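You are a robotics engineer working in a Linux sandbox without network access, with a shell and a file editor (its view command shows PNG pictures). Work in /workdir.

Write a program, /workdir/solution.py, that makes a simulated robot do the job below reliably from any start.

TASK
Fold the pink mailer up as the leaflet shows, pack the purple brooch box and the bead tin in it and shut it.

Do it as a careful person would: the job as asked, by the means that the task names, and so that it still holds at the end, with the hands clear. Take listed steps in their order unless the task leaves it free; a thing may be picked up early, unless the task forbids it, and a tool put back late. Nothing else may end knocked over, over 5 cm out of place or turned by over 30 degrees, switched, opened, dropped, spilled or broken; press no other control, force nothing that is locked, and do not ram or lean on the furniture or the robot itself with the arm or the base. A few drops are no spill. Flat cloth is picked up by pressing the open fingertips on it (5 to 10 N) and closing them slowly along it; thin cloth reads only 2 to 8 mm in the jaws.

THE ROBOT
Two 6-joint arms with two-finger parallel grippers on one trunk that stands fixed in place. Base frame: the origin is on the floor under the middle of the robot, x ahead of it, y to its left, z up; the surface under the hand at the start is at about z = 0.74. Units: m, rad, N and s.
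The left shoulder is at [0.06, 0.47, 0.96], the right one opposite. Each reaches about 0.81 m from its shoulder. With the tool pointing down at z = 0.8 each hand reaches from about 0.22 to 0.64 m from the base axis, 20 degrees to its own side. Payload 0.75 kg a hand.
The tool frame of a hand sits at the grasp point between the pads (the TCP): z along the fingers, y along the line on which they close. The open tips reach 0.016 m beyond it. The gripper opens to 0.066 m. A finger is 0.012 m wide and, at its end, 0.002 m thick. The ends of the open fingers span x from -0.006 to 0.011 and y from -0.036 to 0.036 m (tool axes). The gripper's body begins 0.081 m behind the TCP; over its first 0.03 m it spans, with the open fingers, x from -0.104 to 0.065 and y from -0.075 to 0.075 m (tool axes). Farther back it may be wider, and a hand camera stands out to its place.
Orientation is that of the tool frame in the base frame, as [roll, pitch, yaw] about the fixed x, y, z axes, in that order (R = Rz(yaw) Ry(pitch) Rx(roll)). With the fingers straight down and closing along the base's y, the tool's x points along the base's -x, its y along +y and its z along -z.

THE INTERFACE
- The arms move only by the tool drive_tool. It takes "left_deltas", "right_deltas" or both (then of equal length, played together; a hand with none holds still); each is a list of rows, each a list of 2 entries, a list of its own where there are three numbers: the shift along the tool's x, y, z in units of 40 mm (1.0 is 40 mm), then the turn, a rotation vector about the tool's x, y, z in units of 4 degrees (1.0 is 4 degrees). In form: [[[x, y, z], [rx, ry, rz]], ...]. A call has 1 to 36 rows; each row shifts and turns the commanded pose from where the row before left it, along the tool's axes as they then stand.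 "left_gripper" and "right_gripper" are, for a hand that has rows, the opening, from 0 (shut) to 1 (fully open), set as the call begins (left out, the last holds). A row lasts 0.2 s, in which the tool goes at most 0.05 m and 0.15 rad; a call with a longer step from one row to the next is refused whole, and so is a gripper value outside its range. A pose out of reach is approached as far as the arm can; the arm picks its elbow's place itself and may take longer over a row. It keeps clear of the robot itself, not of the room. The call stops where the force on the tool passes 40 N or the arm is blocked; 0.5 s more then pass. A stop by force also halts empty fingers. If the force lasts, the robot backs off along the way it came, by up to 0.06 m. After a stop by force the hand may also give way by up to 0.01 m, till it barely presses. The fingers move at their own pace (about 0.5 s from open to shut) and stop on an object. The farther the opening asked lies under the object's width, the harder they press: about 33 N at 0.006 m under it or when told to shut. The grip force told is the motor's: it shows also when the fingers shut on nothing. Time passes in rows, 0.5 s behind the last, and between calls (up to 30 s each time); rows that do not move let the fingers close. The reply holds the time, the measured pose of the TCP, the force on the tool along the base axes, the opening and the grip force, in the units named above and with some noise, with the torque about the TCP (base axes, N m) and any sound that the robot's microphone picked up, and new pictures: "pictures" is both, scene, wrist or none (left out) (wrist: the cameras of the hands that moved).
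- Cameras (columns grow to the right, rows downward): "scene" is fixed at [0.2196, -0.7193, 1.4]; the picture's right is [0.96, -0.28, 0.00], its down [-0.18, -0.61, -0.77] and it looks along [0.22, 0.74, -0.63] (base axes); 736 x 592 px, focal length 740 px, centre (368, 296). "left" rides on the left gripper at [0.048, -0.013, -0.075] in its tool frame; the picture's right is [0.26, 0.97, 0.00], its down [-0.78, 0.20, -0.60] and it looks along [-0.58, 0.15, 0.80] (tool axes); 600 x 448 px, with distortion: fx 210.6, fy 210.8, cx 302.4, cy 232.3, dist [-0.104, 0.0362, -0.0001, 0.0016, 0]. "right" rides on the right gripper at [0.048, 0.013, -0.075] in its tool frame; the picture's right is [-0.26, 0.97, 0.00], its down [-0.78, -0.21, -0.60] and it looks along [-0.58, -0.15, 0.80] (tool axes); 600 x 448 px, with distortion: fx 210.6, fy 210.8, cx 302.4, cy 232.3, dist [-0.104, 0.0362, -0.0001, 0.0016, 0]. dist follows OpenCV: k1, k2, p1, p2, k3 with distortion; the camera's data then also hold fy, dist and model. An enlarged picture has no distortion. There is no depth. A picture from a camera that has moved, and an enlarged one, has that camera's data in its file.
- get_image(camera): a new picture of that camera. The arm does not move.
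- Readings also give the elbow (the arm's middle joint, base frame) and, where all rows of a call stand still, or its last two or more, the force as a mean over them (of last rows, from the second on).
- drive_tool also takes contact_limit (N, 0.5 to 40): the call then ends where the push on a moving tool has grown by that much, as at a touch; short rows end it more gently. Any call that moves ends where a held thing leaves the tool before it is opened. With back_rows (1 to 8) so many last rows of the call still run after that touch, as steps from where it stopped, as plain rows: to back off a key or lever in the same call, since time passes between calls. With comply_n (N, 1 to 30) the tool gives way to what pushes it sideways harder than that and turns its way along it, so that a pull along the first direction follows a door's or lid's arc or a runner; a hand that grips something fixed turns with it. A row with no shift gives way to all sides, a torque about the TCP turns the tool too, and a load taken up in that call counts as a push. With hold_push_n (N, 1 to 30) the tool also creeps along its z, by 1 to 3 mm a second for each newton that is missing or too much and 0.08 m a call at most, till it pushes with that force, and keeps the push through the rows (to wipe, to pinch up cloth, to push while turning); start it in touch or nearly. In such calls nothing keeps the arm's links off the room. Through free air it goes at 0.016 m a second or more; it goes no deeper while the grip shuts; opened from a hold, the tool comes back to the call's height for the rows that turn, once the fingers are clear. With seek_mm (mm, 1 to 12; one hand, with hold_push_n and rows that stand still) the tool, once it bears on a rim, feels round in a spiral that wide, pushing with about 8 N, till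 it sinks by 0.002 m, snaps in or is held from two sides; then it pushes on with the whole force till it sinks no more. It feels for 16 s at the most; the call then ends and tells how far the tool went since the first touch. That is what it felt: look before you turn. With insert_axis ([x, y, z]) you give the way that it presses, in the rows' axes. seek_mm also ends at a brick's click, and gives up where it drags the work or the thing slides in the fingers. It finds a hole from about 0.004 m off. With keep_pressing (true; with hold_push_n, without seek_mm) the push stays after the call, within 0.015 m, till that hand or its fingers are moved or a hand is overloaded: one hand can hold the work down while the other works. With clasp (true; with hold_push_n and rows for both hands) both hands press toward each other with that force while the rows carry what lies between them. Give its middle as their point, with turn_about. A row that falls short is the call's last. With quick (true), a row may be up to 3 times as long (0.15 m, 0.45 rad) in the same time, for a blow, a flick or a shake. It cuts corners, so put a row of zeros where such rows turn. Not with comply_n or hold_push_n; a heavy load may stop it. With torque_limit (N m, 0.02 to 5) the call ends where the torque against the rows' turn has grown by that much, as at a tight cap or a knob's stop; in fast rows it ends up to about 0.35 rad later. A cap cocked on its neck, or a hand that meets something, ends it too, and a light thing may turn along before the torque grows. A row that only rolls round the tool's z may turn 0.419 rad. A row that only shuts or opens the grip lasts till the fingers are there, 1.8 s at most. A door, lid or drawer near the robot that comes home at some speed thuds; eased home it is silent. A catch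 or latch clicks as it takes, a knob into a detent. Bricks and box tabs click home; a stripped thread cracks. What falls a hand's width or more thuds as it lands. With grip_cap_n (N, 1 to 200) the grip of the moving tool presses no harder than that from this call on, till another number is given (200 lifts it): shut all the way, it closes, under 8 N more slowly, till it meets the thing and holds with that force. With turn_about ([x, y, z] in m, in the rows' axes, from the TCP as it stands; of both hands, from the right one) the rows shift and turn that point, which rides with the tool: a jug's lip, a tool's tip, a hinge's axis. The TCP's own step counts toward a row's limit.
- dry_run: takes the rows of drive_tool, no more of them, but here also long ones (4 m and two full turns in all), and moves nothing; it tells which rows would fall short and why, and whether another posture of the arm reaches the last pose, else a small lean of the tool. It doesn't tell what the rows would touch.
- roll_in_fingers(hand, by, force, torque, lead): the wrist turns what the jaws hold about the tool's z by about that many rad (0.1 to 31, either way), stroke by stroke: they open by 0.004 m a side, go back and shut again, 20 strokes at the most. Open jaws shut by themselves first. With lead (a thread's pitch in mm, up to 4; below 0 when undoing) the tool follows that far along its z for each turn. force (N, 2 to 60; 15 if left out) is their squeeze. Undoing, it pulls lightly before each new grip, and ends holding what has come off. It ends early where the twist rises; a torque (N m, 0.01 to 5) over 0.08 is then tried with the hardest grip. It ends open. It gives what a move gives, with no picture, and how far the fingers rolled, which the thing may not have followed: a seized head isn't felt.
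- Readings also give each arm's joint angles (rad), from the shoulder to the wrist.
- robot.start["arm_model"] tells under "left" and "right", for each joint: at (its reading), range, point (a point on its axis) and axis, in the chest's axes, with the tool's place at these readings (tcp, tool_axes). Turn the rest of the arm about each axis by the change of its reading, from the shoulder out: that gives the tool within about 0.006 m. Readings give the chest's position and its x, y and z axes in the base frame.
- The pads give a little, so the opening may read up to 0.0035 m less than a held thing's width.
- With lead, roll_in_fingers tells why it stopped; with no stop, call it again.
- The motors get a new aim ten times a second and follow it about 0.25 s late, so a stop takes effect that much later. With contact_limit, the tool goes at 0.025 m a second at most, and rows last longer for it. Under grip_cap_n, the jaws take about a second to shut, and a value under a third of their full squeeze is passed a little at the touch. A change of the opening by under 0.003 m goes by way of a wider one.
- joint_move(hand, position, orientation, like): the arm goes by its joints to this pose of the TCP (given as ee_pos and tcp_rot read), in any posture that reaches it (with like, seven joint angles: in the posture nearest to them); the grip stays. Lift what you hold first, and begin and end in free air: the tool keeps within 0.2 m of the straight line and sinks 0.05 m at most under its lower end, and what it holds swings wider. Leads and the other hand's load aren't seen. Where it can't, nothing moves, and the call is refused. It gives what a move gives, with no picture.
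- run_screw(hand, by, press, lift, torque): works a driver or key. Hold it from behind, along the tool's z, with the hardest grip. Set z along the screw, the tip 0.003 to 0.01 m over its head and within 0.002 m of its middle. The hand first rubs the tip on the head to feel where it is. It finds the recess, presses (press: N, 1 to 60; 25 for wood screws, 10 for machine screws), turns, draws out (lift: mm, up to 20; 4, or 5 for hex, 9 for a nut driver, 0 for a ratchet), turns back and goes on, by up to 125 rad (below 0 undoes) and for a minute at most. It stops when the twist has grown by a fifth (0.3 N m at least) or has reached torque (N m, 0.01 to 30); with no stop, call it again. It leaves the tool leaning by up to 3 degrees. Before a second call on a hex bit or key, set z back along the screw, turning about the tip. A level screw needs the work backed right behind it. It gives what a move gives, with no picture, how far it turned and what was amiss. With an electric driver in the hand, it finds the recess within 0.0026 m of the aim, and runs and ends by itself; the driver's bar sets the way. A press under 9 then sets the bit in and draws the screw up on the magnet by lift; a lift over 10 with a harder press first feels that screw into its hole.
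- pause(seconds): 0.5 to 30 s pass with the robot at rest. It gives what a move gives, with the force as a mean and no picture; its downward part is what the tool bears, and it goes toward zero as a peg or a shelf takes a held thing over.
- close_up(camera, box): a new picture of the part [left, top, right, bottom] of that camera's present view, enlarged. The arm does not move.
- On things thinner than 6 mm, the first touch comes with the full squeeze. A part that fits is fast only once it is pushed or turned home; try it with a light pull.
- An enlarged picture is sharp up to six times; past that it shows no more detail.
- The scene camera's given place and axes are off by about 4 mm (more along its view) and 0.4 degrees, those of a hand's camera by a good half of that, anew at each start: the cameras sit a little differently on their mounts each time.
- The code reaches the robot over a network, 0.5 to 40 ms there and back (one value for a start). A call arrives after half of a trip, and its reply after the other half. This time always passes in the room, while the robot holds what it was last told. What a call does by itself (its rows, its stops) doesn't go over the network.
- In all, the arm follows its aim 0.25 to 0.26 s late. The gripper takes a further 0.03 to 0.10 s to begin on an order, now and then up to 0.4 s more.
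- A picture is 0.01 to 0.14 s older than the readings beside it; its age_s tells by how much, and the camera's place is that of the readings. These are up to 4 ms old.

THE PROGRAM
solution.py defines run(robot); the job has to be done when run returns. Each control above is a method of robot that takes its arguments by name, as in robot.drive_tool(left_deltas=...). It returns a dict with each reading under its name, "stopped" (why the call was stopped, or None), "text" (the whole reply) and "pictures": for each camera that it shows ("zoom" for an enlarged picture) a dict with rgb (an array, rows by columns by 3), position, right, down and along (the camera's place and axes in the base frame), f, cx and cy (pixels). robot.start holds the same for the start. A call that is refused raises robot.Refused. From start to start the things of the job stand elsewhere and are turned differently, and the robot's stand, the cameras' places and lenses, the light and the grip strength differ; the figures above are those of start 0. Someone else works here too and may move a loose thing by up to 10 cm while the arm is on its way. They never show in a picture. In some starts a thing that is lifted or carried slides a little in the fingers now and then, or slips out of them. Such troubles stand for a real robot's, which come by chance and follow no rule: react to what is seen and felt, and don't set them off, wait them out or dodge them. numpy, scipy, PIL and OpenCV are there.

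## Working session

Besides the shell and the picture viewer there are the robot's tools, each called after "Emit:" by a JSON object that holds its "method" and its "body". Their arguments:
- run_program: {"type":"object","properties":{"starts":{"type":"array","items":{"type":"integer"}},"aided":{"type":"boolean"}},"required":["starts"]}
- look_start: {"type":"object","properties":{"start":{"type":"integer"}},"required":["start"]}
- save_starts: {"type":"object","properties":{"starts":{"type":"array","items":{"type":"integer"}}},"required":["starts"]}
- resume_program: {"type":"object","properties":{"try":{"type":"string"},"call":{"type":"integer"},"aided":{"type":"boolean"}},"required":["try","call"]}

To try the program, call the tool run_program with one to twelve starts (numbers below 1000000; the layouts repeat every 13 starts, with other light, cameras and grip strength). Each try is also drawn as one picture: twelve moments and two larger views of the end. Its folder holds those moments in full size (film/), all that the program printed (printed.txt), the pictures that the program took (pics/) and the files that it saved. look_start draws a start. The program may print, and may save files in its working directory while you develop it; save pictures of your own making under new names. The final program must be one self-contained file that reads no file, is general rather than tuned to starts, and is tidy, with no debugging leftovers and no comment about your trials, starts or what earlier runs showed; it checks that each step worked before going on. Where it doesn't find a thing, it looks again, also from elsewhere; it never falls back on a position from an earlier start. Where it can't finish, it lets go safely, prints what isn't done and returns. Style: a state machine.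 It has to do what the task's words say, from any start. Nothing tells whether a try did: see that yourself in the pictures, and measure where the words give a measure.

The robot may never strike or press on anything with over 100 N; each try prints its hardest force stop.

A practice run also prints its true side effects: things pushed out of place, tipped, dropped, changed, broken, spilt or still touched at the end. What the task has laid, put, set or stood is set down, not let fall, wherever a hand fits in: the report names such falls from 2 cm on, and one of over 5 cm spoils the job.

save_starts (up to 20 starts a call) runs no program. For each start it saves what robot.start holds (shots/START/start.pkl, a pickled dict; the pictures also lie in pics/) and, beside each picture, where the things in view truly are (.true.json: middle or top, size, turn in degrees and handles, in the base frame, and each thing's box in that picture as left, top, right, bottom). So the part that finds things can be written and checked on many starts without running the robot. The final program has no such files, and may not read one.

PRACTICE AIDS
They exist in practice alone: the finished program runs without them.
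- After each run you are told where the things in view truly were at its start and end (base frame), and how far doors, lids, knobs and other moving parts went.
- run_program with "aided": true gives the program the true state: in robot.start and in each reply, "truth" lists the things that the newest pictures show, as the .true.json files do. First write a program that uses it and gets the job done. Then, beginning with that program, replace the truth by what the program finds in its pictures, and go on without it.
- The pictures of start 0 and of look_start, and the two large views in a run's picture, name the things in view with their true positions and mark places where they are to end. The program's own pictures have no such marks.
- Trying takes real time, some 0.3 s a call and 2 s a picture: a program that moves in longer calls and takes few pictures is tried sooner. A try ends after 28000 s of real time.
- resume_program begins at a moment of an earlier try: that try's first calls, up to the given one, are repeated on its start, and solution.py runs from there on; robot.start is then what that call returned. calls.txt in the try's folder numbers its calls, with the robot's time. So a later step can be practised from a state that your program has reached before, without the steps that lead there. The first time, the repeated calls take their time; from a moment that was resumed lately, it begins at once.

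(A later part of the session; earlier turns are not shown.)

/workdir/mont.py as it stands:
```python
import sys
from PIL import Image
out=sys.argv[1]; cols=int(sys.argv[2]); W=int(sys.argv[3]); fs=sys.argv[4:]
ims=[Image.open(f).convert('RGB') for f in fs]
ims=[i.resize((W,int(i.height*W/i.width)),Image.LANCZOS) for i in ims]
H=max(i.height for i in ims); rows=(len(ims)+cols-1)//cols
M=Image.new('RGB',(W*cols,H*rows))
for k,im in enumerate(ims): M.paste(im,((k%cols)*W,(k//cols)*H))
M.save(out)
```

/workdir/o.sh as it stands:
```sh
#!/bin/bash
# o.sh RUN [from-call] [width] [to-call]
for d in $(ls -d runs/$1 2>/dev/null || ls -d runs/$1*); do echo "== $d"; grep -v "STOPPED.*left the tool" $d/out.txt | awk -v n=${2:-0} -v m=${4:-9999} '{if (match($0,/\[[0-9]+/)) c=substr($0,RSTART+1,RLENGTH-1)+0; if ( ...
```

```bash
cd /workdir; python mont.py v/o.jpg 3 600 runs/076_start3/s236.jpg runs/076_start3/s243.jpg runs/076_start3/s280.jpg 2>&1; grep -E "^(23[0-9]|24[0-6]) " runs/076_start3/log.txt | cut -c1-200
```

```text
230 366s l p[332 156 220] F[ 4 -6 0] q[ 61 3 113 -36 50 58] w65.8 | r p[410 -25 97] F[ -9 -10 3] q[ 47 40 76 20 49 127] w0.1
231 367s l p[332 156 220] F[ 4 -6 0] q[ 61 3 113 -36 50 58] w65.8 | r p[411 -24 30] F[2 3 4] q[ 47 47 77 23 41 123] w0.1
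232 368s l p[332 156 220] F[ 3 -5 0] q[ 61 3 113 -36 50 58] w65.8 | r p[411 -24 23] F[-7 -8 11] q[ 47 47 77 23 40 123] w0.1
233 369s l p[332 156 220] F[ 4 -6 -2] q[ 61 3 113 -36 50 58] w65.8 | r p[411 -25 23] F[-1 0 17] q[ 47 47 77 23 40 123] w0.1
234 373s l p[524 176 89] F[-9 4 4] q[ 17 41 89 68 50 -36] w0.2 | r p[411 -25 23] F[ 0 0 18] q[ 47 47 77 23 40 123] w0.1
235 375s l p[523 122 26] F[-8 5 6] q[ 23 52 83 75 45 -40] w0.2 | r p[411 -25 23] F[ 0 1 19] q[ 47 47 77 23 40 123] w0.1
236 380s l p[453 62 26] F[-8 5 6] q[ 34 47 94 91 37 -50] w0.2 | r p[411 -25 23] F[ 1 1 20] q[ 47 47 77 23 41 123] w0.1
238 384s l p[454 62 26] F[-6 5 5] q[ 34 47 93 91 37 -50] w0.2 | r p[411 -25 23] F[ 2 3 20] q[ 47 47 77 23 41 123] w0.1
239 386s l p[457 120 29] F[-1 -1 -2] q[ 27 44 101 92 42 -57] w0.2 | r p[411 -25 23] F[ 2 2 20] q[ 47 47 77 23 41 123] w0.1
240 388s l p[459 190 92] F[ 9 -3 -7] q[ 18 32 108 78 47 -49] w0.2 | r p[411 -25 23] F[ 2 1 19] q[ 47 47 77 23 41 123] w0.1
241 391s l p[329 195 92] F[ 8 -4 -5] q[ 29 17 123 53 43 66] w0.2 | r p[411 -25 23] F[ 2 2 20] q[ 47 47 77 23 41 123] w0.1
242 393s l p[324 138 29] F[-6 4 6] q[ 37 31 117 66 35 58] w0.2 | r p[411 -25 23] F[ 2 3 20] q[ 47 47 77 23 41 123] w0.1
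243 398s l p[411 104 19] F[-2 17 3] q[35 42 94 48 41 80] w0.2 | r p[427 -40 23] F[ 5 -2 23] q[ 45 47 77 22 41 123] w0.1
245 403s l p[386 76 21] F[-4 2 1] q[39 42 94 49 40 81] w0.2 | r p[427 -40 23] F[ 4 -2 22] q[ 45 47 77 22 41 123] w0.1
246 404s l p[395 133 26] F[10 -6 -7] q[ 32 38 101 52 41 70] w0.2 | r p[427 -40 23] F[ 4 -2 22] q[ 45 47 77 22 41 123] w0.1
```

View /workdir/v/o.jpg

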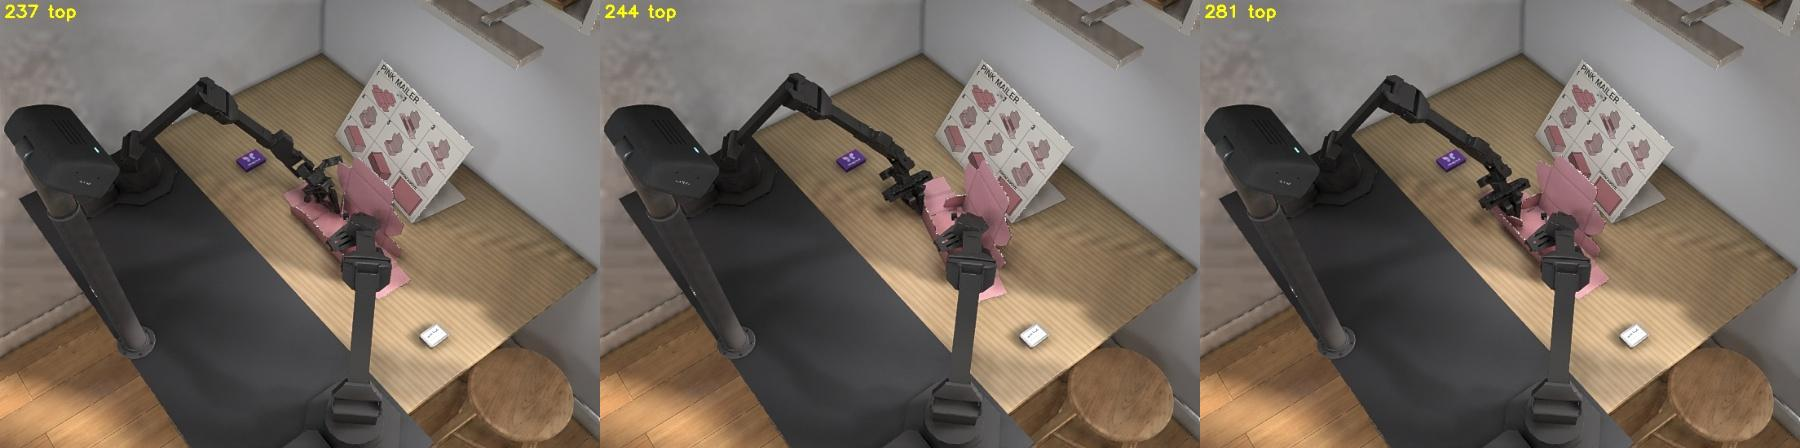

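```bash
cd /workdir; ./o.sh 076_start3 348 210 535; ./o.sh 076_start10 354 210 592
```

```text
== runs/076_start3
 [348 602s] look [428 -2 -92] q93 err[-1.1 0.7 0 ] low=35 lwt=9 liw=14
[348 602s] SIDE_WALL -1 @29:28
 [355 622s] over dM[-0 1 0] lfe=94 liw=46 low=91 lwt=15 rwt=-0 |l [-88 -8 66] e[2.2 -2.7 4.4] w33 |r [25 -5 4] e[0.9 1 -0.4] w0
 [359 628s] 110 dM[1 -0 0] liw=102 low=90 lwt=16 |l [-88 -8 66] e[2.6 -3.1 4 ] w33 |r [-53 -8 50] e[-3.8 -3.5 0.9] w0
 [361 629s] 135 dM[-0 2 0] liw=127 low=90 lwt=16 |l [-92 -9 60] e[-0.3 -4.2 0.1] w33 |r [-66 -6 36] e[-3.1 -1.1 2 ] w0
 [363 631s] 180 dM[-13 26 9] liw=124 low=90 lwt=30 |l [-102 1 60] e[-10.6 6.1 -0.3] w33 |r [-83 8 31] e[5.9 12.7 3.1] w0
 [365 633s] low dM[-13 26 9] liw=123 low=90 lwt=40 |l [-102 1 61] e[-10.4 6 0.2] w33 |r [-87 9 28] e[1.1 13.8 16 ] w0
 [368 636s] pinned dM[-13 26 8] tilt5 liw=122 low=90 lwt=44 |l [-101 -1 60] e[-9.3 3.9 -0.3] w32 |r [-87 9 23] e[1.4 14.5 19.7] w0
 [387 661s] force 23.4 felt 36 rounds 11 dM[-8 13 4] lfe=92 liw=100 low=91 lwt=72 |l [-85 -10 62] e[2.2 -4.7 -1.3] w0 |r [-85 2 7] e[3.6 6.8 -5.7] w0
 [400 675s] look [435 33 -92] q91 err[-0.6 0.9 -0 ] low=51 lwt=46 liw=57(72!) rbe=103 rfe=107(80!) rwt=4 riw=0
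[400 675s] PLACE 418 @31:14
 [409 695s] slid dM[1 7 -0] liw=71 lwt=41 rbe=84 rfe=80 rwt=-0 |l [-19 -21 0] e[-3.3 1.5 -0.6] w0 |r [201 -1 3] e[1.5 0.4 0.1] w0
 [418 707s] look [421 -3 -90] q95 err[-1.1 0.9 -0.1] lfe=108(81!) liw=68 rbe=82 rfe=79 rwt=-1
[418 707s] SIDE_WALL -1 @31:52
 [426 729s] over dM[-0 -0 -0] lfe=88 liw=76 low=85 |l [-89 -11 46] e[-2.3 -6 -6.8] w33 |r [23 -5 4] e[-0.8 0.8 -0.1] w0
 [430 734s] 110 dM[3 -2 -0] lfe=88 liw=80 low=84 |l [-86 -12 46] e[0.4 -7.3 -6.7] w33 |r [-49 -8 47] e[-0.5 -2.9 -2.1] w0
 [432 736s] 135 dM[4 -1 2] tilt2 lfe=89 liw=102 low=89 lwt=52 |l [-88 -14 60] e[3.5 -8.7 -0.5] w33 |r [-66 -7 34] e[-2.7 -1.8 0.1] w0
 [434 738s] 180 dM[-4 15 9] tilt1 lfe=90 liw=120 low=90 lwt=58 |l [-91 -11 60] e[0.4 -5.7 -0.1] w33 |r [-88 1 31] e[0.8 5.8 3.1] w0
 [436 741s] low dM[1 10 9] tilt1 lfe=90 liw=120 low=90 lwt=60 |l [-87 -15 60] e[5.2 -10.3 0 ] w34 |r [-86 -2 10] e[2.4 3.4 -2.6] w0
 [439 743s] pinned dM[1 10 8] lfe=90 liw=119 low=90 lwt=61 |l [-88 -13 57] e[3.4 -8.4 -2.9] w33 |r [-87 -1 5] e[1.7 3.8 1.5] w0
 [450]>> heard: click, click
 [450 756s] force 21.3 felt 34 rounds 3 dM[1 9 8] lfe=90 liw=100 low=90 lwt=80 |l [-86 -8 63] e[1.1 -3.1 -0.4] w0 |r [-86 -1 5] e[2.8 4.2 -8.4] w0
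 [463 770s] look [425 -3 -83] q94 err[-1.5 1.3 0.4] lfe=88 low=89 lwt=83 liw=98
[463 770s] FLAP 1 @33:48
 [474 792s] pried dM[2 1 0] lwt=79 riw=19 |l [-23 -10 -1] e[1.1 -4.5 0.1] w0 |r [195 -2 55] e[3.4 1.6 -2.2] w66
 [479 798s] under dM[1 1 0] lwt=79 riw=19 |l [-23 -11 -1] e[0.9 -4.6 0.1] w0 |r [187 -2 30] e[1.7 1.8 0.5] w66
 [481 802s] up dM[1 1 0] lwt=79 riw=31 row=75 rwt=8 |l [-23 -11 -1] e[0.8 -4.6 -0 ] w0 |r [80 -5 134] e[1 -0.5 -0.3] w66
 [493 819s] look [425 -4 -83] q97 err[-1.8 0.8 0.5] row=39 rwt=8 riw=14
[493 819s] SIDE_WALL 1 @35:17
 [500 838s] over dM[-2 1 0] lwt=79 rbe=96 rfe=96 riw=53 row=91 rwt=15 |l [-25 -10 -1] e[-0.6 -4.1 -0.3] w0 |r [88 -6 67] e[-2.4 -0.8 4.6] w34
 [504 844s] 110 dM[-3 2 0] lwt=79 riw=99 row=90 rwt=16 |l [51 -11 48] e[2.1 -5.9 -1.4] w0 |r [88 -6 66] e[-2.2 -0.9 4.1] w34
 [506 846s] 135 dM[-5 2 0] lwt=79 riw=128 row=89 rwt=12 |l [65 -10 34] e[1.5 -4.8 -0.5] w0 |r [91 -5 62] e[-0.9 -0.2 2 ] w34
 [508 848s] 180 dM[7 10 1] lwt=79 riw=132 row=90 rwt=25 |l [85 -1 27] e[-3.8 3.7 -1.3] w0 |r [101 3 63] e[9.6 8.2 2.4] w34
 [510 850s] low dM[3 7 -1] riw=123 row=90 rwt=53 |l [89 -8 8] e[0.1 -2.5 -4.4] w0 |r [96 -2 63] e[4.7 3.4 2.4] w34
 [513 852s] pinned dM[-1 5 -1] riw=120 row=90 rwt=59 |l [88 -10 -1] e[-0.9 -5.3 -3.9] w0 |r [93 -5 62] e[0.9 0.5 1.9] w33
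 [520]>> heard: click, click
 [521 860s] force 10.0 felt 14 rounds 0 dM[-1 5 -1] riw=100 row=90 rwt=80 |l [87 -6 9] e[-1.5 -1.2 -4.5] w0 |r [88 -5 65] e[1 -0.1 -0.9] w0
 [534 874s] look [428 -4 -83] q96 err[-1 1.2 -0 ] row=89 rwt=82 riw=98
[534 874s] PLACE 380 @37:15
== runs/076_start10
 [354 604s] look [431 -5 -99] q93 err[-0.4 1.2 0.8] low=38 lwt=10 liw=11
[354 604s] SIDE_WALL -1 @29:51
 [361 623s] over dM[3 2 -0] lfe=96 liw=23 low=91 lwt=35 |l [-88 -2 68] e[2.3 3.4 6.2] w34 |r [27 -4 4] e[2.6 1.5 -0.4] w0
 [365 629s] 110 dM[4 2 -0] liw=32 low=89 lwt=80 |l [-87 -5 67] e[3.3 0.1 4.8] w34 |r [-49 -6 52] e[-0.6 -1.3 2.7] w0
 [367 630s] 135 dM[3 3 -0] liw=52 low=89 lwt=88 |l [-92 -5 64] e[0.1 0.1 3.6] w34 |r [-62 -4 36] e[1.1 1.2 2.3] w0
 [369 633s] 180 dM[-7 20 7] liw=75 low=89 lwt=89 |l [-99 1 64] e[-7.6 5.6 3.5] w34 |r [-86 5 34] e[2.4 9.6 6 ] w0
 [371 635s] low dM[-12 25 8] liw=75 low=89 lwt=89 |l [-103 3 64] e[-11.5 8.1 3.5] w35 |r [-90 8 34] e[-1.8 12.8 21.9] w0
[373] STOPPED stopped in row 3 (right hand): the force on the tool passed its limit at 40 N (the reading
!! Trying to roll the side walls over the ears: stopped in row 3 (right hand): the force on the tool passed its limit at 40 N (the readings are from after the stop); the commanded pose is now the measure
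 [388 654s] look [455 16 -91] q95 err[-0.1 0.4 0.6] low=51 lwt=50 liw=42
[388 654s] PLACE 418 @30:58
 [397 674s] slid dM[0 6 0] lwt=55 |l [-20 -27 5] e[-1.9 -2.1 0.1] w0 |r [201 -6 4] e[3.9 -2.1 0.2] w0
 [406 686s] look [422 -0 -91] q95 err[-0.1 0.8 0.9] lwt=54 liw=38
[406 686s] SIDE_WALL -1 @31:41
 [414 708s] over dM[2 3 -1] liw=50 low=86 lwt=70 |l [-89 -7 47] e[-2.4 -2.4 -5.2] w33 |r [26 -5 3] e[2.1 1.5 0.1] w0
 [418 714s] 110 dM[5 1 -1] liw=52 low=85 lwt=70 |l [-87 -8 47] e[-0.2 -3.4 -5.6] w33 |r [-51 -10 48] e[-2.1 -4.6 -1.5] w0
 [420 716s] 135 dM[7 3 -0] tilt1 liw=70 low=88 lwt=80 |l [-88 -10 60] e[4.1 -4.6 -0.2] w33 |r [-64 -6 36] e[-0.3 -1.5 1.7] w0
 [422 718s] 180 dM[-4 24 7] tilt1 liw=93 low=89 lwt=77 |l [-95 -1 61] e[-3.3 4.2 0.8] w34 |r [-84 4 31] e[4.7 9 3.2] w0
 [424 720s] low dM[-7 25 6] liw=98 low=89 lwt=74 |l [-98 1 59] e[-6.2 6.2 -1.5] w35 |r [-88 7 28] e[0.4 11.6 15.5] w0
 [427 723s] pinned dM[-0 16 5] liw=103 low=90 lwt=70 |l [-92 -6 58] e[-0.6 -0.8 -1.9] w33 |r [-82 5 4] e[6.3 9.7 0.3] w0
 [446 748s] force 24.8 felt 35 rounds 11 dM[1 14 4] lfe=92 liw=103 low=91 lwt=70 |l [-85 -7 65] e[2.3 -1.5 0.3] w0 |r [-81 2 4] e[7.8 7 -9.6] w0
 [459 762s] look [426 37 -90] q38/93 err[-0.4 0.3 0.7] lwt=50 liw=63
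[459 762s] PLACE 418 @33:53
 [468 784s] slid dM[3 5 0] |l [-16 -19 5] e[-0.9 1.8 -0 ] w0 |r [204 -3 4] e[4.1 -1.9 -0.1] w0
 [477 796s] look [421 -3 -90] q93 err[0 1.4 0.7] lfe=108(84!)
[477 796s] SIDE_WALL -1 @34:45
 [485 818s] over dM[2 3 -1] lfe=89 liw=65 low=88 lwt=57 |l [-88 -8 48] e[-1.7 -2.9 -4.9] w33 |r [27 -3 3] e[3.3 3 -0.2] w0
 [489 824s] 110 dM[6 0 -1] lfe=88 liw=66 low=84 lwt=57 |l [-86 -9 48] e[0.9 -4.3 -5.1] w33 |r [-50 -10 47] e[-1 -5.3 -2.4] w0
 [491 826s] 135 dM[8 1 -0] tilt1 lfe=89 liw=88 low=88 lwt=68 |l [-87 -10 61] e[4.9 -4.7 1 ] w33 |r [-66 -7 35] e[-2.5 -2.4 0.4] w0
 [493 828s] 180 dM[1 9 1] tilt1 lfe=90 liw=106 low=90 lwt=70 |l [-92 -3 62] e[-0 1.6 1.8] w34 |r [-84 1 31] e[4.5 5.9 3 ] w0
 [495 830s] low dM[2 9 2] tilt1 lfe=90 liw=111 low=90 lwt=69 |l [-90 -6 63] e[2.2 -0.9 3 ] w34 |r [-87 -5 8] e[2 -0.2 -3.8] w0
 [498 833s] pinned dM[2 9 2] lfe=90 liw=111 low=90 lwt=69 |l [-92 -7 58] e[0.2 -1.7 -2.3] w33 |r [-87 -5 4] e[1.6 -0.5 0.3] w0
 [505]>> heard: click, click
 [506 841s] force 10.0 felt 25 rounds 0 dM[3 9 2] lfe=90 liw=99 low=90 lwt=82 |l [-87 -6 65] e[0.2 -1 -0.3] w0 |r [-85 -2 10] e[3.4 3.2 -3 ] w0
 [519 855s] look [430 -3 -90] q94 err[-0.1 1.3 0.2] lfe=88 low=89 lwt=76 liw=85(98!)
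[519 855s] FLAP 1 @36:42
 [530 877s] pried dM[-1 0 0] liw=98 lwt=81 riw=15 rwt=5 |l [-23 -7 3] e[0.7 -0.5 -0.2] w0 |r [194 -6 60] e[2.5 -1.6 0.8] w66
 [535 883s] under dM[-1 -1 0] liw=98 lwt=81 riw=15 rwt=5 |l [-23 -7 3] e[0.6 -0.5 -0.2] w0 |r [184 -5 30] e[-0.7 -1.3 -0.5] w66
 [537 888s] up dM[-1 -1 0] liw=98 lwt=81 rfe=86 riw=29 row=71 rwt=15 |l [-23 -7 3] e[0.6 -0.6 -0.2] w0 |r [79 -6 135] e[0.4 -1.6 0.3] w66
 [549 904s] look [428 -2 -90] q93 err[-0.1 0.5 0.3] liw=85(98!) row=37 rwt=10 riw=14
[549 904s] SIDE_WALL 1 @38:06
 [556 923s] over dM[-1 1 1] liw=98 lwt=81 rfe=90 riw=38 row=90 rwt=23 |l [-24 -7 3] e[0.4 -1.4 -0.3] w0 |r [90 -2 68] e[-0.8 2.6 6.4] w34
 [560 929s] 110 dM[-2 1 1] liw=98 lwt=81 rfe=90 riw=54 row=90 rwt=62 |l [52 -9 50] e[3 -3.7 0.4] w0 |r [88 -5 67] e[-2.3 -0.4 5.4] w34
 [562 930s] 135 dM[-2 1 1] liw=98 lwt=81 rfe=90 riw=62 row=90 rwt=84 |l [64 -8 33] e[0.5 -3 -1.3] w0 |r [90 -7 62] e[-1.4 -2.4 1.8] w34
 [564 933s] 180 dM[3 14 -4] liw=98 lwt=81 rfe=90 riw=110 row=90 rwt=70 |l [90 0 31] e[1 5.2 3.1] w0 |r [94 -4 63] e[2 1.3 2.7] w34
 [566 935s] low dM[1 12 -5] liw=98 rfe=90 riw=109 row=90 rwt=71 |l [87 0 12] e[-1.3 5.4 -0.3] w0 |r [91 -7 63] e[-0.9 -2.1 2.4] w34
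 [569 937s] pinned dM[-1 10 -5] liw=98 rfe=90 riw=108 row=90 rwt=72 |l [87 -1 4] e[-1.9 3.7 0.5] w0 |r [91 -8 61] e[-1.1 -2.8 0.9] w33
 [576]>> heard: click, click
 [577 946s] force 10.0 felt 19 rounds 0 dM[-1 10 -5] liw=98 rfe=90 riw=100 row=90 rwt=80 |l [85 -1 10] e[-3.2 4.2 -3.4] w0 |r [86 -8 65] e[-1 -2.7 -0 ] w0
 [590 959s] look [435 -2 -94] q93 err[0.1 0.8 0.4] liw=85(98!) rfe=89 row=89 rwt=83 riw=98
[590 959s] PLACE 380 @39:59
```

```bash
cd /workdir; ./o.sh 076_start11 519 230 650; ./o.sh 076_start3 660 230;  ./o.sh 076_start6 540 230; ./o.sh 076_start10 719 230
```

```text
== runs/076_start11
 [521 852s] look [376 5 -92] q97 err[-1.6 1 0.9] rlw=89
[521 852s] TUCK @36:37
 [542 888s] look [377 4 -91] q95 err[-0.9 0.9 0.6] tf=50
 [542 888s] packed brooch box [-45 -55 3] -0.50
[542 888s] PACK brooch box @37:44
 [544 893s] hover brooch box 0.79 [399 398 90] err[3.1 -0.1 0.8]
 [552 911s] set dM[-2 1 1] liw=104 lwt=75 riw=103 rwt=76 |l [-30 -8 8] e[-1.4 1.6 0.7] w62
 [561 921s] look [377 5 -92] q95 err[-1.5 0.8 0.7]
 [561 921s] packed brooch box [-32 -1 3] 0.58
 [561 921s] packed bead tin [-48 -61 3] -0.41
[561 921s] PACK bead tin @38:38
 [563 926s] hover bead tin 0.88 [401 -394 90] err[-3.2 -0.1 -0.2]
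 [571 944s] set dM[-2 1 1] liw=104 lwt=75 riw=103 rlw=92 rwt=76 |r [32 -9 6] e[-1 1 -1.9] w55
 [580 954s] look [377 5 -92] q96 err[-1.1 0.7 0.7]
 [580 954s] packed brooch box [-36 1 3] 0.54
 [580 954s] packed bead tin [28 -7 3] 0.61
[580 954s] SHUT @39:27
 [587 972s] 82 dM[-1 1 1] bw=88 l=14 liw=104 lwt=75 rlw=92 rwt=76 tf=58 |l [-94 -25 63] e[0.2 -3.3 -0.4] w0 |r [18 34 168] e[-1.7 -1.2 -3.2] w66
 [589 974s] 70 dM[-1 1 1] bw=91 l=23 liw=104 lwt=75 rlw=92 rwt=76 tf=67 |l [-94 -25 63] e[0.2 -3.1 -0.5] w0 |r [16 9 158] e[-4.4 -3.4 -1.8] w61
 [591 975s] 58 dM[-0 1 1] bw=91 l=36 liw=104 lwt=75 riw=104 rlw=92 rwt=76 tf=72 |l [-95 -25 63] e[-0.3 -3.1 -0.3] w0 |r [16 -12 142] e[-3.8 -5.7 -1.7] w57
 [593 977s] 47 dM[-0 1 1] bw=91 l=48 liw=104 lwt=75 riw=104 rlw=92 rwt=76 tf=80 |l [-95 -25 63] e[-0.2 -3.1 -0.4] w0 |r [16 -25 124] e[-4.3 -6.8 -2 ] w54
 [595 979s] 38 dM[-0 1 1] bw=91 l=58 liw=104 lwt=75 rlw=92 rwt=76 tf=90 |l [-95 -25 63] e[-0.3 -3 -0.4] w0 |r [15 -33 106] e[-4.7 -8.6 -4.9] w49
 [597 980s] 32 dM[-0 1 1] bw=91 l=64 liw=104 lwt=75 rlw=92 rwt=76 tf=92 |l [-95 -25 63] e[-0.3 -2.9 -0.4] w0 |r [15 -38 96] e[-5 -11 -3.8] w46
 [599 981s] 26 dM[-0 2 1] bw=91 l=64 liw=104 lwt=75 rlw=92 rwt=76 tf=92 |l [-95 -25 63] e[-0.1 -2.6 -0.6] w0 |r [13 -41 93] e[-6.9 -10.3 2.6] w46
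 [601 983s] 20 dM[-0 2 1] bw=91 fw=88 l=64 liw=104 lwt=75 rlw=92 rwt=76 tf=96 |l [-95 -24 63] e[-0.2 -2.2 -0.7] w0 |r [13 -39 91] e[-7.1 -4.6 11 ] w48
 [603 985s] turned dM[-0 2 1] bw=89 fw=91 l=80 liw=104 lwt=75 rlw=92 rwt=75 tf=55 |l [-94 -24 63] e[0.2 -2.3 -0.6] w0 |r [18 -42 83] e[-1.6 -1.8 -4.1] w48
 [605 987s] down dM[-0 3 1] bw=91 fw=91 l=88 liw=104 lwt=75 rlw=92 rwt=75 tf=36 |l [-94 -24 63] e[0.1 -2 -0.7] w0 |r [19 -43 71] e[-1.2 -0.4 3.8] w46
 [608 997s] free dM[-1 3 1] bw=91 fw=91 l=55 liw=104 lwt=75 rlw=92 rwt=75 tf=43 |l [-95 -24 63] e[-0 -1.7 -0.6] w0 |r [18 -42 127] e[-1.7 0.6 -2.8] w48
 [618 1007s] look [380 5 -91] q96 err[-0.5 0.5 0.4] fw=91 bw=91 l=55 tf=43 llw=98(90!) rlw=94
 [618 1007s] packed brooch box [-40 -19 3] -0.44
[618 1007s] PACK brooch box @41:31
!! Trying to pack the brooch box and the bead tin: the brooch box is not to be seen.
 [649 1048s] look [380 5 -91] q98 err[-0.5 0.4 0.5] llw=108(90!) rlw=98(92!)
 [649 1048s] packed brooch box [-40 -19 3] -0.44
[649 1048s] PACK brooch box @42:27
!! Trying to pack the brooch box and the bead tin: the brooch box is not to be seen.
== runs/076_start3
 [665 1111s] look [385 -4 -89] q98 err[-1.7 0.9 0.3] rlw=85(92!)
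 [665 1111s] packed brooch box [-30 -5 3] 0.42
 [665 1111s] packed bead tin [32 1 3] 0.78
[665 1111s] SHUT @43:45
 [672 1130s] 82 dM[-1 2 0] bw=88 l=13 rlw=92 rwt=76 |l [-93 -28 62] e[1.3 -6 -0.1] w0
 [674 1132s] 70 dM[-1 2 0] bw=91 l=21 rlw=92 rwt=76 tf=66 |l [-93 -28 62] e[1.2 -5.8 -0.1] w0
 [676 1134s] 58 dM[-1 2 0] bw=91 l=33 rlw=92 rwt=76 tf=75 |l [-93 -28 62] e[1.1 -5.7 -0 ] w0 |r [18 -9 147] e[-2 -2.8 2.8] w57
 [678 1135s] 47 dM[-1 2 0] bw=91 l=45 riw=103 rlw=92 rwt=76 tf=80 |l [-94 -28 62] e[0.7 -5.9 -0.4] w0 |r [17 -23 129] e[-3 -5 3.2] w54
 [680 1137s] 38 dM[-1 2 0] bw=91 l=55 rlw=92 rwt=76 tf=89 |l [-94 -28 62] e[0.4 -5.9 -0.2] w0 |r [17 -32 111] e[-3 -7.5 0.9] w50
 [682 1138s] 32 dM[-1 2 0] bw=91 l=59 rlw=92 rwt=76 tf=101 |l [-94 -28 62] e[0.4 -5.8 -0.2] w0 |r [17 -33 103] e[-3.4 -5.5 3.2] w46
 [684 1139s] 26 dM[-1 2 0] bw=91 l=65 rlw=92 rwt=76 tf=101 |l [-94 -28 62] e[0.5 -5.8 -0.3] w0 |r [17 -36 93] e[-3.3 -5.3 2.4] w46
 [686 1141s] 20 dM[-1 2 0] bw=91 l=70 rlw=92 rwt=76 tf=105 |l [-94 -28 62] e[0.6 -5.9 -0.3] w0 |r [19 -36 81] e[-1 -1.8 0.7] w46
 [688 1144s] turned dM[-1 2 0] bw=91 l=75 rlw=92 rwt=76 tf=97 |l [-94 -28 62] e[0.9 -5.8 -0.4] w0 |r [21 -39 88] e[0.5 0.9 0.5] w48
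 [690 1146s] down dM[-1 2 0] bw=91 l=91 rlw=92 rwt=76 tf=88 |l [-93 -28 62] e[1 -5.7 -0.4] w0 |r [23 -43 66] e[2.6 0.3 -1.2] w48
 [693 1156s] free dM[-1 3 0] bw=91 l=91 rlw=92 rwt=76 tf=88 |l [-93 -27 62] e[1.1 -5.5 -0.4] w0 |r [22 -42 130] e[2.2 0.9 -0 ] w48
 [703 1166s] look [386 -5 -89] q92 err[-1.4 1.8 0.1] bw=89 l=107(91!) tf=90 rlw=85(92!)
[703 1166s] DONE
== runs/076_start6
 [542 925s] look [384 8 -91] q94 err[1.5 -0.3 -0.8]
 [542 925s] packed brooch box [-34 3 3] 0.57
 [542 925s] packed bead tin [30 -11 3] 0.59
[542 925s] SHUT @38:27
 [549 944s] 82 dM[1 -0 -1] bw=91 l=11 liw=101 lwt=78 rwt=75 tf=54 |l [-94 -20 65] e[0.6 1.9 -0.6] w0 |r [16 29 171] e[-3.7 -6.3 0.1] w66
 [551 945s] 70 dM[1 -0 -1] bw=91 l=21 liw=101 lwt=78 rwt=75 tf=63 |l [-93 -20 65] e[1.1 1.9 -0.5] w0 |r [17 8 163] e[-2.6 -4.5 2.6] w61
 [553 947s] 58 dM[1 -0 -1] bw=91 l=32 liw=101 lwt=78 rwt=75 tf=71 |l [-94 -20 65] e[0.9 1.9 -0.5] w0 |r [15 -12 148] e[-4.5 -6.2 3.7] w58
 [555 949s] 47 dM[1 -0 -1] bw=91 l=44 liw=101 lwt=78 riw=104 rwt=75 tf=78 |l [-94 -20 65] e[0.8 1.8 -0.4] w0 |r [14 -27 129] e[-5.7 -8.8 3.1] w54
 [557 950s] 38 dM[1 -0 -1] bw=91 l=53 liw=101 lwt=78 rwt=75 tf=86 |l [-94 -20 65] e[0.7 1.9 -0.5] w0 |r [14 -35 114] e[-5.8 -10.1 3 ] w49
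 [559 952s] 32 dM[1 -0 -1] bw=91 l=60 liw=101 lwt=78 rwt=75 tf=95 |l [-94 -20 64] e[0.1 2.2 -0.8] w0 |r [14 -38 100] e[-5.9 -10.5 0.5] w46
 [561 953s] 26 dM[1 -0 -1] bw=91 l=63 liw=101 lwt=78 rwt=75 tf=96 |l [-94 -20 65] e[0.1 2.3 -0.7] w0 |r [13 -40 92] e[-6.7 -10 1.9] w46
 [563 954s] 20 dM[1 1 -1] bw=91 l=69 liw=101 lwt=78 rwt=75 tf=98 |l [-94 -20 65] e[0.2 2.3 -0.7] w0 |r [14 -41 82] e[-6.2 -6.6 1.5] w48
 [565 957s] turned dM[1 1 -1] bw=91 l=74 lwt=78 rwt=75 tf=97 |l [-94 -20 65] e[0.2 2.3 -0.7] w0 |r [17 -43 89] e[-3.1 -2.5 1.7] w47
 [567 959s] down dM[1 1 -1] bw=91 l=91 lwt=78 rwt=75 tf=88 |l [-94 -20 64] e[0.2 2.4 -0.8] w0 |r [19 -46 64] e[-0.5 -3 -3 ] w47
 [570 969s] free dM[1 1 -1] bw=91 l=91 lwt=78 rwt=75 tf=88 |l [-94 -19 65] e[0.1 2.5 -0.7] w0 |r [18 -48 130] e[-1.6 -4.6 -0.1] w47
 [580 979s] look [385 8 -91] q100 err[1.2 -0.2 -0.8] bw=89 l=110(91!) tf=90
[580 979s] DONE
== runs/076_start10
 [721 1199s] look [379 1 -90] q96 err[0 0.1 0 ]
 [721 1199s] packed brooch box [-28 0 3] 0.46
 [721 1199s] packed bead tin [32 -10 3] 0.76
[721 1199s] SHUT @45:47
 [728 1217s] 82 dM[0 1 0] bw=91 l=12 liw=93 lwt=87 rwt=77 tf=55 |l [-92 -22 64] e[2 -0 -0.7] w0 |r [19 28 169] e[-1 -7 -2] w66
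 [730 1219s] 70 dM[1 1 0] bw=91 l=21 liw=93 lwt=87 rwt=77 tf=65 |l [-92 -22 64] e[2 -0.1 -0.8] w0 |r [20 7 161] e[0.5 -5.2 0.7] w62
 [732 1221s] 58 dM[1 1 0] bw=91 l=34 liw=93 lwt=87 rwt=77 tf=74 |l [-93 -22 64] e[1.6 -0.1 -0.7] w0 |r [19 -13 144] e[-1.5 -7.6 0.2] w58
 [734 1222s] 47 dM[1 1 0] bw=91 l=46 liw=93 lwt=87 riw=102 rwt=77 tf=80 |l [-93 -22 64] e[1.7 0 -0.7] w0 |r [18 -28 126] e[-1.6 -9.3 0.2] w54
 [736 1224s] 38 dM[0 1 0] bw=91 l=54 liw=93 lwt=87 rwt=77 tf=90 |l [-93 -22 64] e[1.2 -0.3 -0.7] w0 |r [17 -34 112] e[-2.5 -8.7 1.1] w50
 [738 1226s] 32 dM[0 1 0] bw=91 l=61 liw=93 lwt=87 rwt=77 tf=96 |l [-93 -22 64] e[1.3 -0.2 -0.8] w0 |r [17 -39 99] e[-2.7 -11.6 -1 ] w46
 [740 1227s] 26 dM[0 1 0] bw=91 l=65 liw=93 lwt=88 rwt=77 tf=99 |l [-93 -22 64] e[1.2 -0.2 -0.8] w0 |r [17 -41 90] e[-2.7 -10.3 -0.5] w46
 [742 1228s] 20 dM[0 1 1] bw=91 l=71 liw=92 lwt=88 rwt=77 tf=100 |l [-93 -22 64] e[1.2 -0.2 -0.8] w0 |r [19 -41 79] e[-0.8 -6.6 -1.3] w50
 [744 1231s] turned dM[0 1 1] bw=91 l=75 liw=92 lwt=88 rwt=77 tf=98 |l [-93 -22 64] e[1.8 -0.2 -0.9] w0 |r [22 -40 87] e[1.7 0.3 -0.1] w48
 [746 1233s] down dM[0 1 1] bw=91 l=91 liw=92 lwt=88 rwt=77 tf=88 |l [-93 -22 64] e[1.8 0 -1 ] w0 |r [24 -44 65] e[3.9 -0.8 -2 ] w47
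 [749 1243s] free dM[0 1 0] bw=91 l=91 liw=91 lwt=89 rwt=77 tf=88 |l [-93 -22 64] e[1.8 0.1 -1 ] w0 |r [21 -46 129] e[0.8 -3.4 -0.7] w48
 [759 1253s] look [379 1 -90] q96 err[0.1 0.4 -0.1] bw=90 l=109(91!) tf=90
[759 1253s] DONE
```

```bash
cd /workdir; for d in runs/07[0-7]_* runs/06[0-9]_*; do [ -f $d/out.txt ] && grep -E "hover|CLEAR|!! Trying to (move|pack)" $d/out.txt | head -12 | awk -v d=$d '{print d": "$0}' ; done | cut -c1-130 | sed 's/runs\///' | grep -v "CLEAR" | awk '{k=$1" "$5; c[k]++; l[k]=l[k]"\n"$0} END{for(k in c) if(c[k]>1) print l[k]}' | grep -v '^$' | sort | head -70; ls runs | tail -30 | tr '\n' ' '
```

```text
072_start2:  [58 94s] hover bead tin 0.77 [531 -305 16] err[-0.9 2.4 0.1]
072_start2:  [75 122s] hover bead tin 0.83 [615 -279 16] err[-0.9 2.5 0.1]
076_start10:  [42 72s] hover bead tin 0.86 [490 -224 -118] err[-2.8 -0.1 -1.3]
076_start10:  [704 1171s] hover bead tin 0.89 [401 -393 90] err[-5.6 1.3 -1.3]
076_start11:  [42 69s] hover brooch box 0.85 [407 331 168] err[1.9 -0.2 0.8]
076_start11:  [544 893s] hover brooch box 0.79 [399 398 90] err[3.1 -0.1 0.8]
076_start11:  [563 926s] hover bead tin 0.88 [401 -394 90] err[-3.2 -0.1 -0.2]
076_start11:  [58 98s] hover bead tin 0.79 [477 -227 -34] err[-1.7 -1.4 -0.2]
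076_start11: !! Trying to pack the brooch box and the bead tin: the brooch box is not to be seen.
076_start11: !! Trying to pack the brooch box and the bead tin: the brooch box is not to be seen.
076_start3:  [42 68s] hover brooch box 0.73 [255 350 50] err[0.6 -0.4 -0.5]
076_start3:  [58 96s] hover bead tin 0.89 [290 -282 162] err[-1.3 -0.1 -0.5]
076_start3:  [629 1050s] hover brooch box 0.87 [402 395 90] err[0.3 -0.2 -0.5]
076_start3:  [648 1083s] hover bead tin 0.96 [402 -393 90] err[-2.4 -0.2 0.5]
076_start4:  [42 68s] hover brooch box 0.87 [469 301 46] err[0.9 0.4 0.4]
076_start4:  [59 98s] hover brooch box 0.85 [529 329 -132] err[0.1 -0.2 0.4]
076_start6:  [42 72s] hover bead tin 0.83 [531 -283 -134] err[2.4 1.9 0.2]
076_start6:  [525 897s] hover bead tin 0.91 [401 -394 90] err[4.9 1.4 0.2]
077_start10:  [42 73s] hover bead tin 0.86 [490 -224 -116] err[-2.8 -0.1 0.8]
077_start10:  [63 104s] hover bead tin 0.84 [477 -277 26] err[-4 -0 -0.2]
065_start8 066_start1 067_start1 068_start1 069_start1 070_start1 071_start1 072_start12 072_start2 072_start3 072_start5 072_start7 072_start9 073_start8 074_start8 075_start8 076_start0 076_start1 076_start10 076_start11 076_start3 076_start4 076_start6 076_start8 077_start0 077_start1 077_start10 077_start4 077_start6 077_start8 
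```

```bash
cd /workdir; ./o.sh 076_start4 38 200 92; ./o.sh 072_start2 38 200 95; ./o.sh 077_start10 38 200 85; cat runs/076_start4/printed.txt | head; grep -h "CLEAR" runs/072*/out.txt | wc -l
```

```text
== runs/076_start4
 [40 62s] look [290 99 -99] q98 err[0.1 0 -0 ]
[40 62s] CLEAR brooch box @20:08
 [42 68s] hover brooch box 0.87 [469 301 46] err[0.9 0.4 0.4]
!! Trying to move the things clear of the blank: the brooch box is not square between the jaws.
 [57 89s] look [290 99 -99] q98 err[0 0.1 0 ]
[57 89s] CLEAR brooch box @20:39
 [59 98s] hover brooch box 0.85 [529 329 -132] err[0.1 -0.2 0.4]
 [73 120s] look [290 99 -99] q98 err[0.1 -0.1 0 ]
[73 120s] CLEAR bead tin @21:08
 [75 127s] hover bead tin 0.66 [426 -226 -144] err[-2.2 -0.2 -0.6]
 [89 149s] look [290 99 -99] q98 err[0.1 0.1 0 ]
[89 149s] PLACE 306 @21:32
== runs/072_start2
 [40 61s] look [325 -5 -96] q96 err[-0.2 0.1 0 ]
[40 61s] CLEAR brooch box @01:25
 [42 68s] hover brooch box 0.86 [481 295 132] err[1.5 0.3 -0.9]
 [56 87s] look [325 -5 -96] q97 err[-0.2 0.1 -0 ]
[56 87s] CLEAR bead tin @02:03
 [58 94s] hover bead tin 0.77 [531 -305 16] err[-0.9 2.4 0.1]
!! Trying to move the things clear of the blank: the bead tin is not square between the jaws.
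 [73 115s] look [325 -5 -96] q96 err[-0.2 0.1 -0 ]
[73 115s] CLEAR bead tin @02:41
 [75 122s] hover bead tin 0.83 [615 -279 16] err[-0.9 2.5 0.1]
 [89 142s] look [325 -5 -96] q97 err[-0.1 0.1 0 ]
[89 142s] PLACE 306 @03:17
== runs/077_start10
 [40 64s] look [347 167 -97] q97 err[-0 0.1 0 ]
[40 64s] CLEAR bead tin @59:45
 [42 73s] hover bead tin 0.86 [490 -224 -116] err[-2.8 -0.1 0.8]
!! Trying to move the things clear of the blank: stopped in row 12 (right hand): the held thing left the tool; the commanded pose is now the measured one.
 [61 98s] look [347 168 -97] q97 err[0.1 0.1 0 ]
[61 98s] CLEAR bead tin @00:28
 [63 104s] hover bead tin 0.84 [477 -277 26] err[-4 -0 -0.2]
 [77 125s] look [347 167 -97] q96 err[0 0.2 -0 ]
[77 125s] PLACE 418 @01:04
Trying to move the things clear of the blank: the brooch box is not square between the jaws.
11
```

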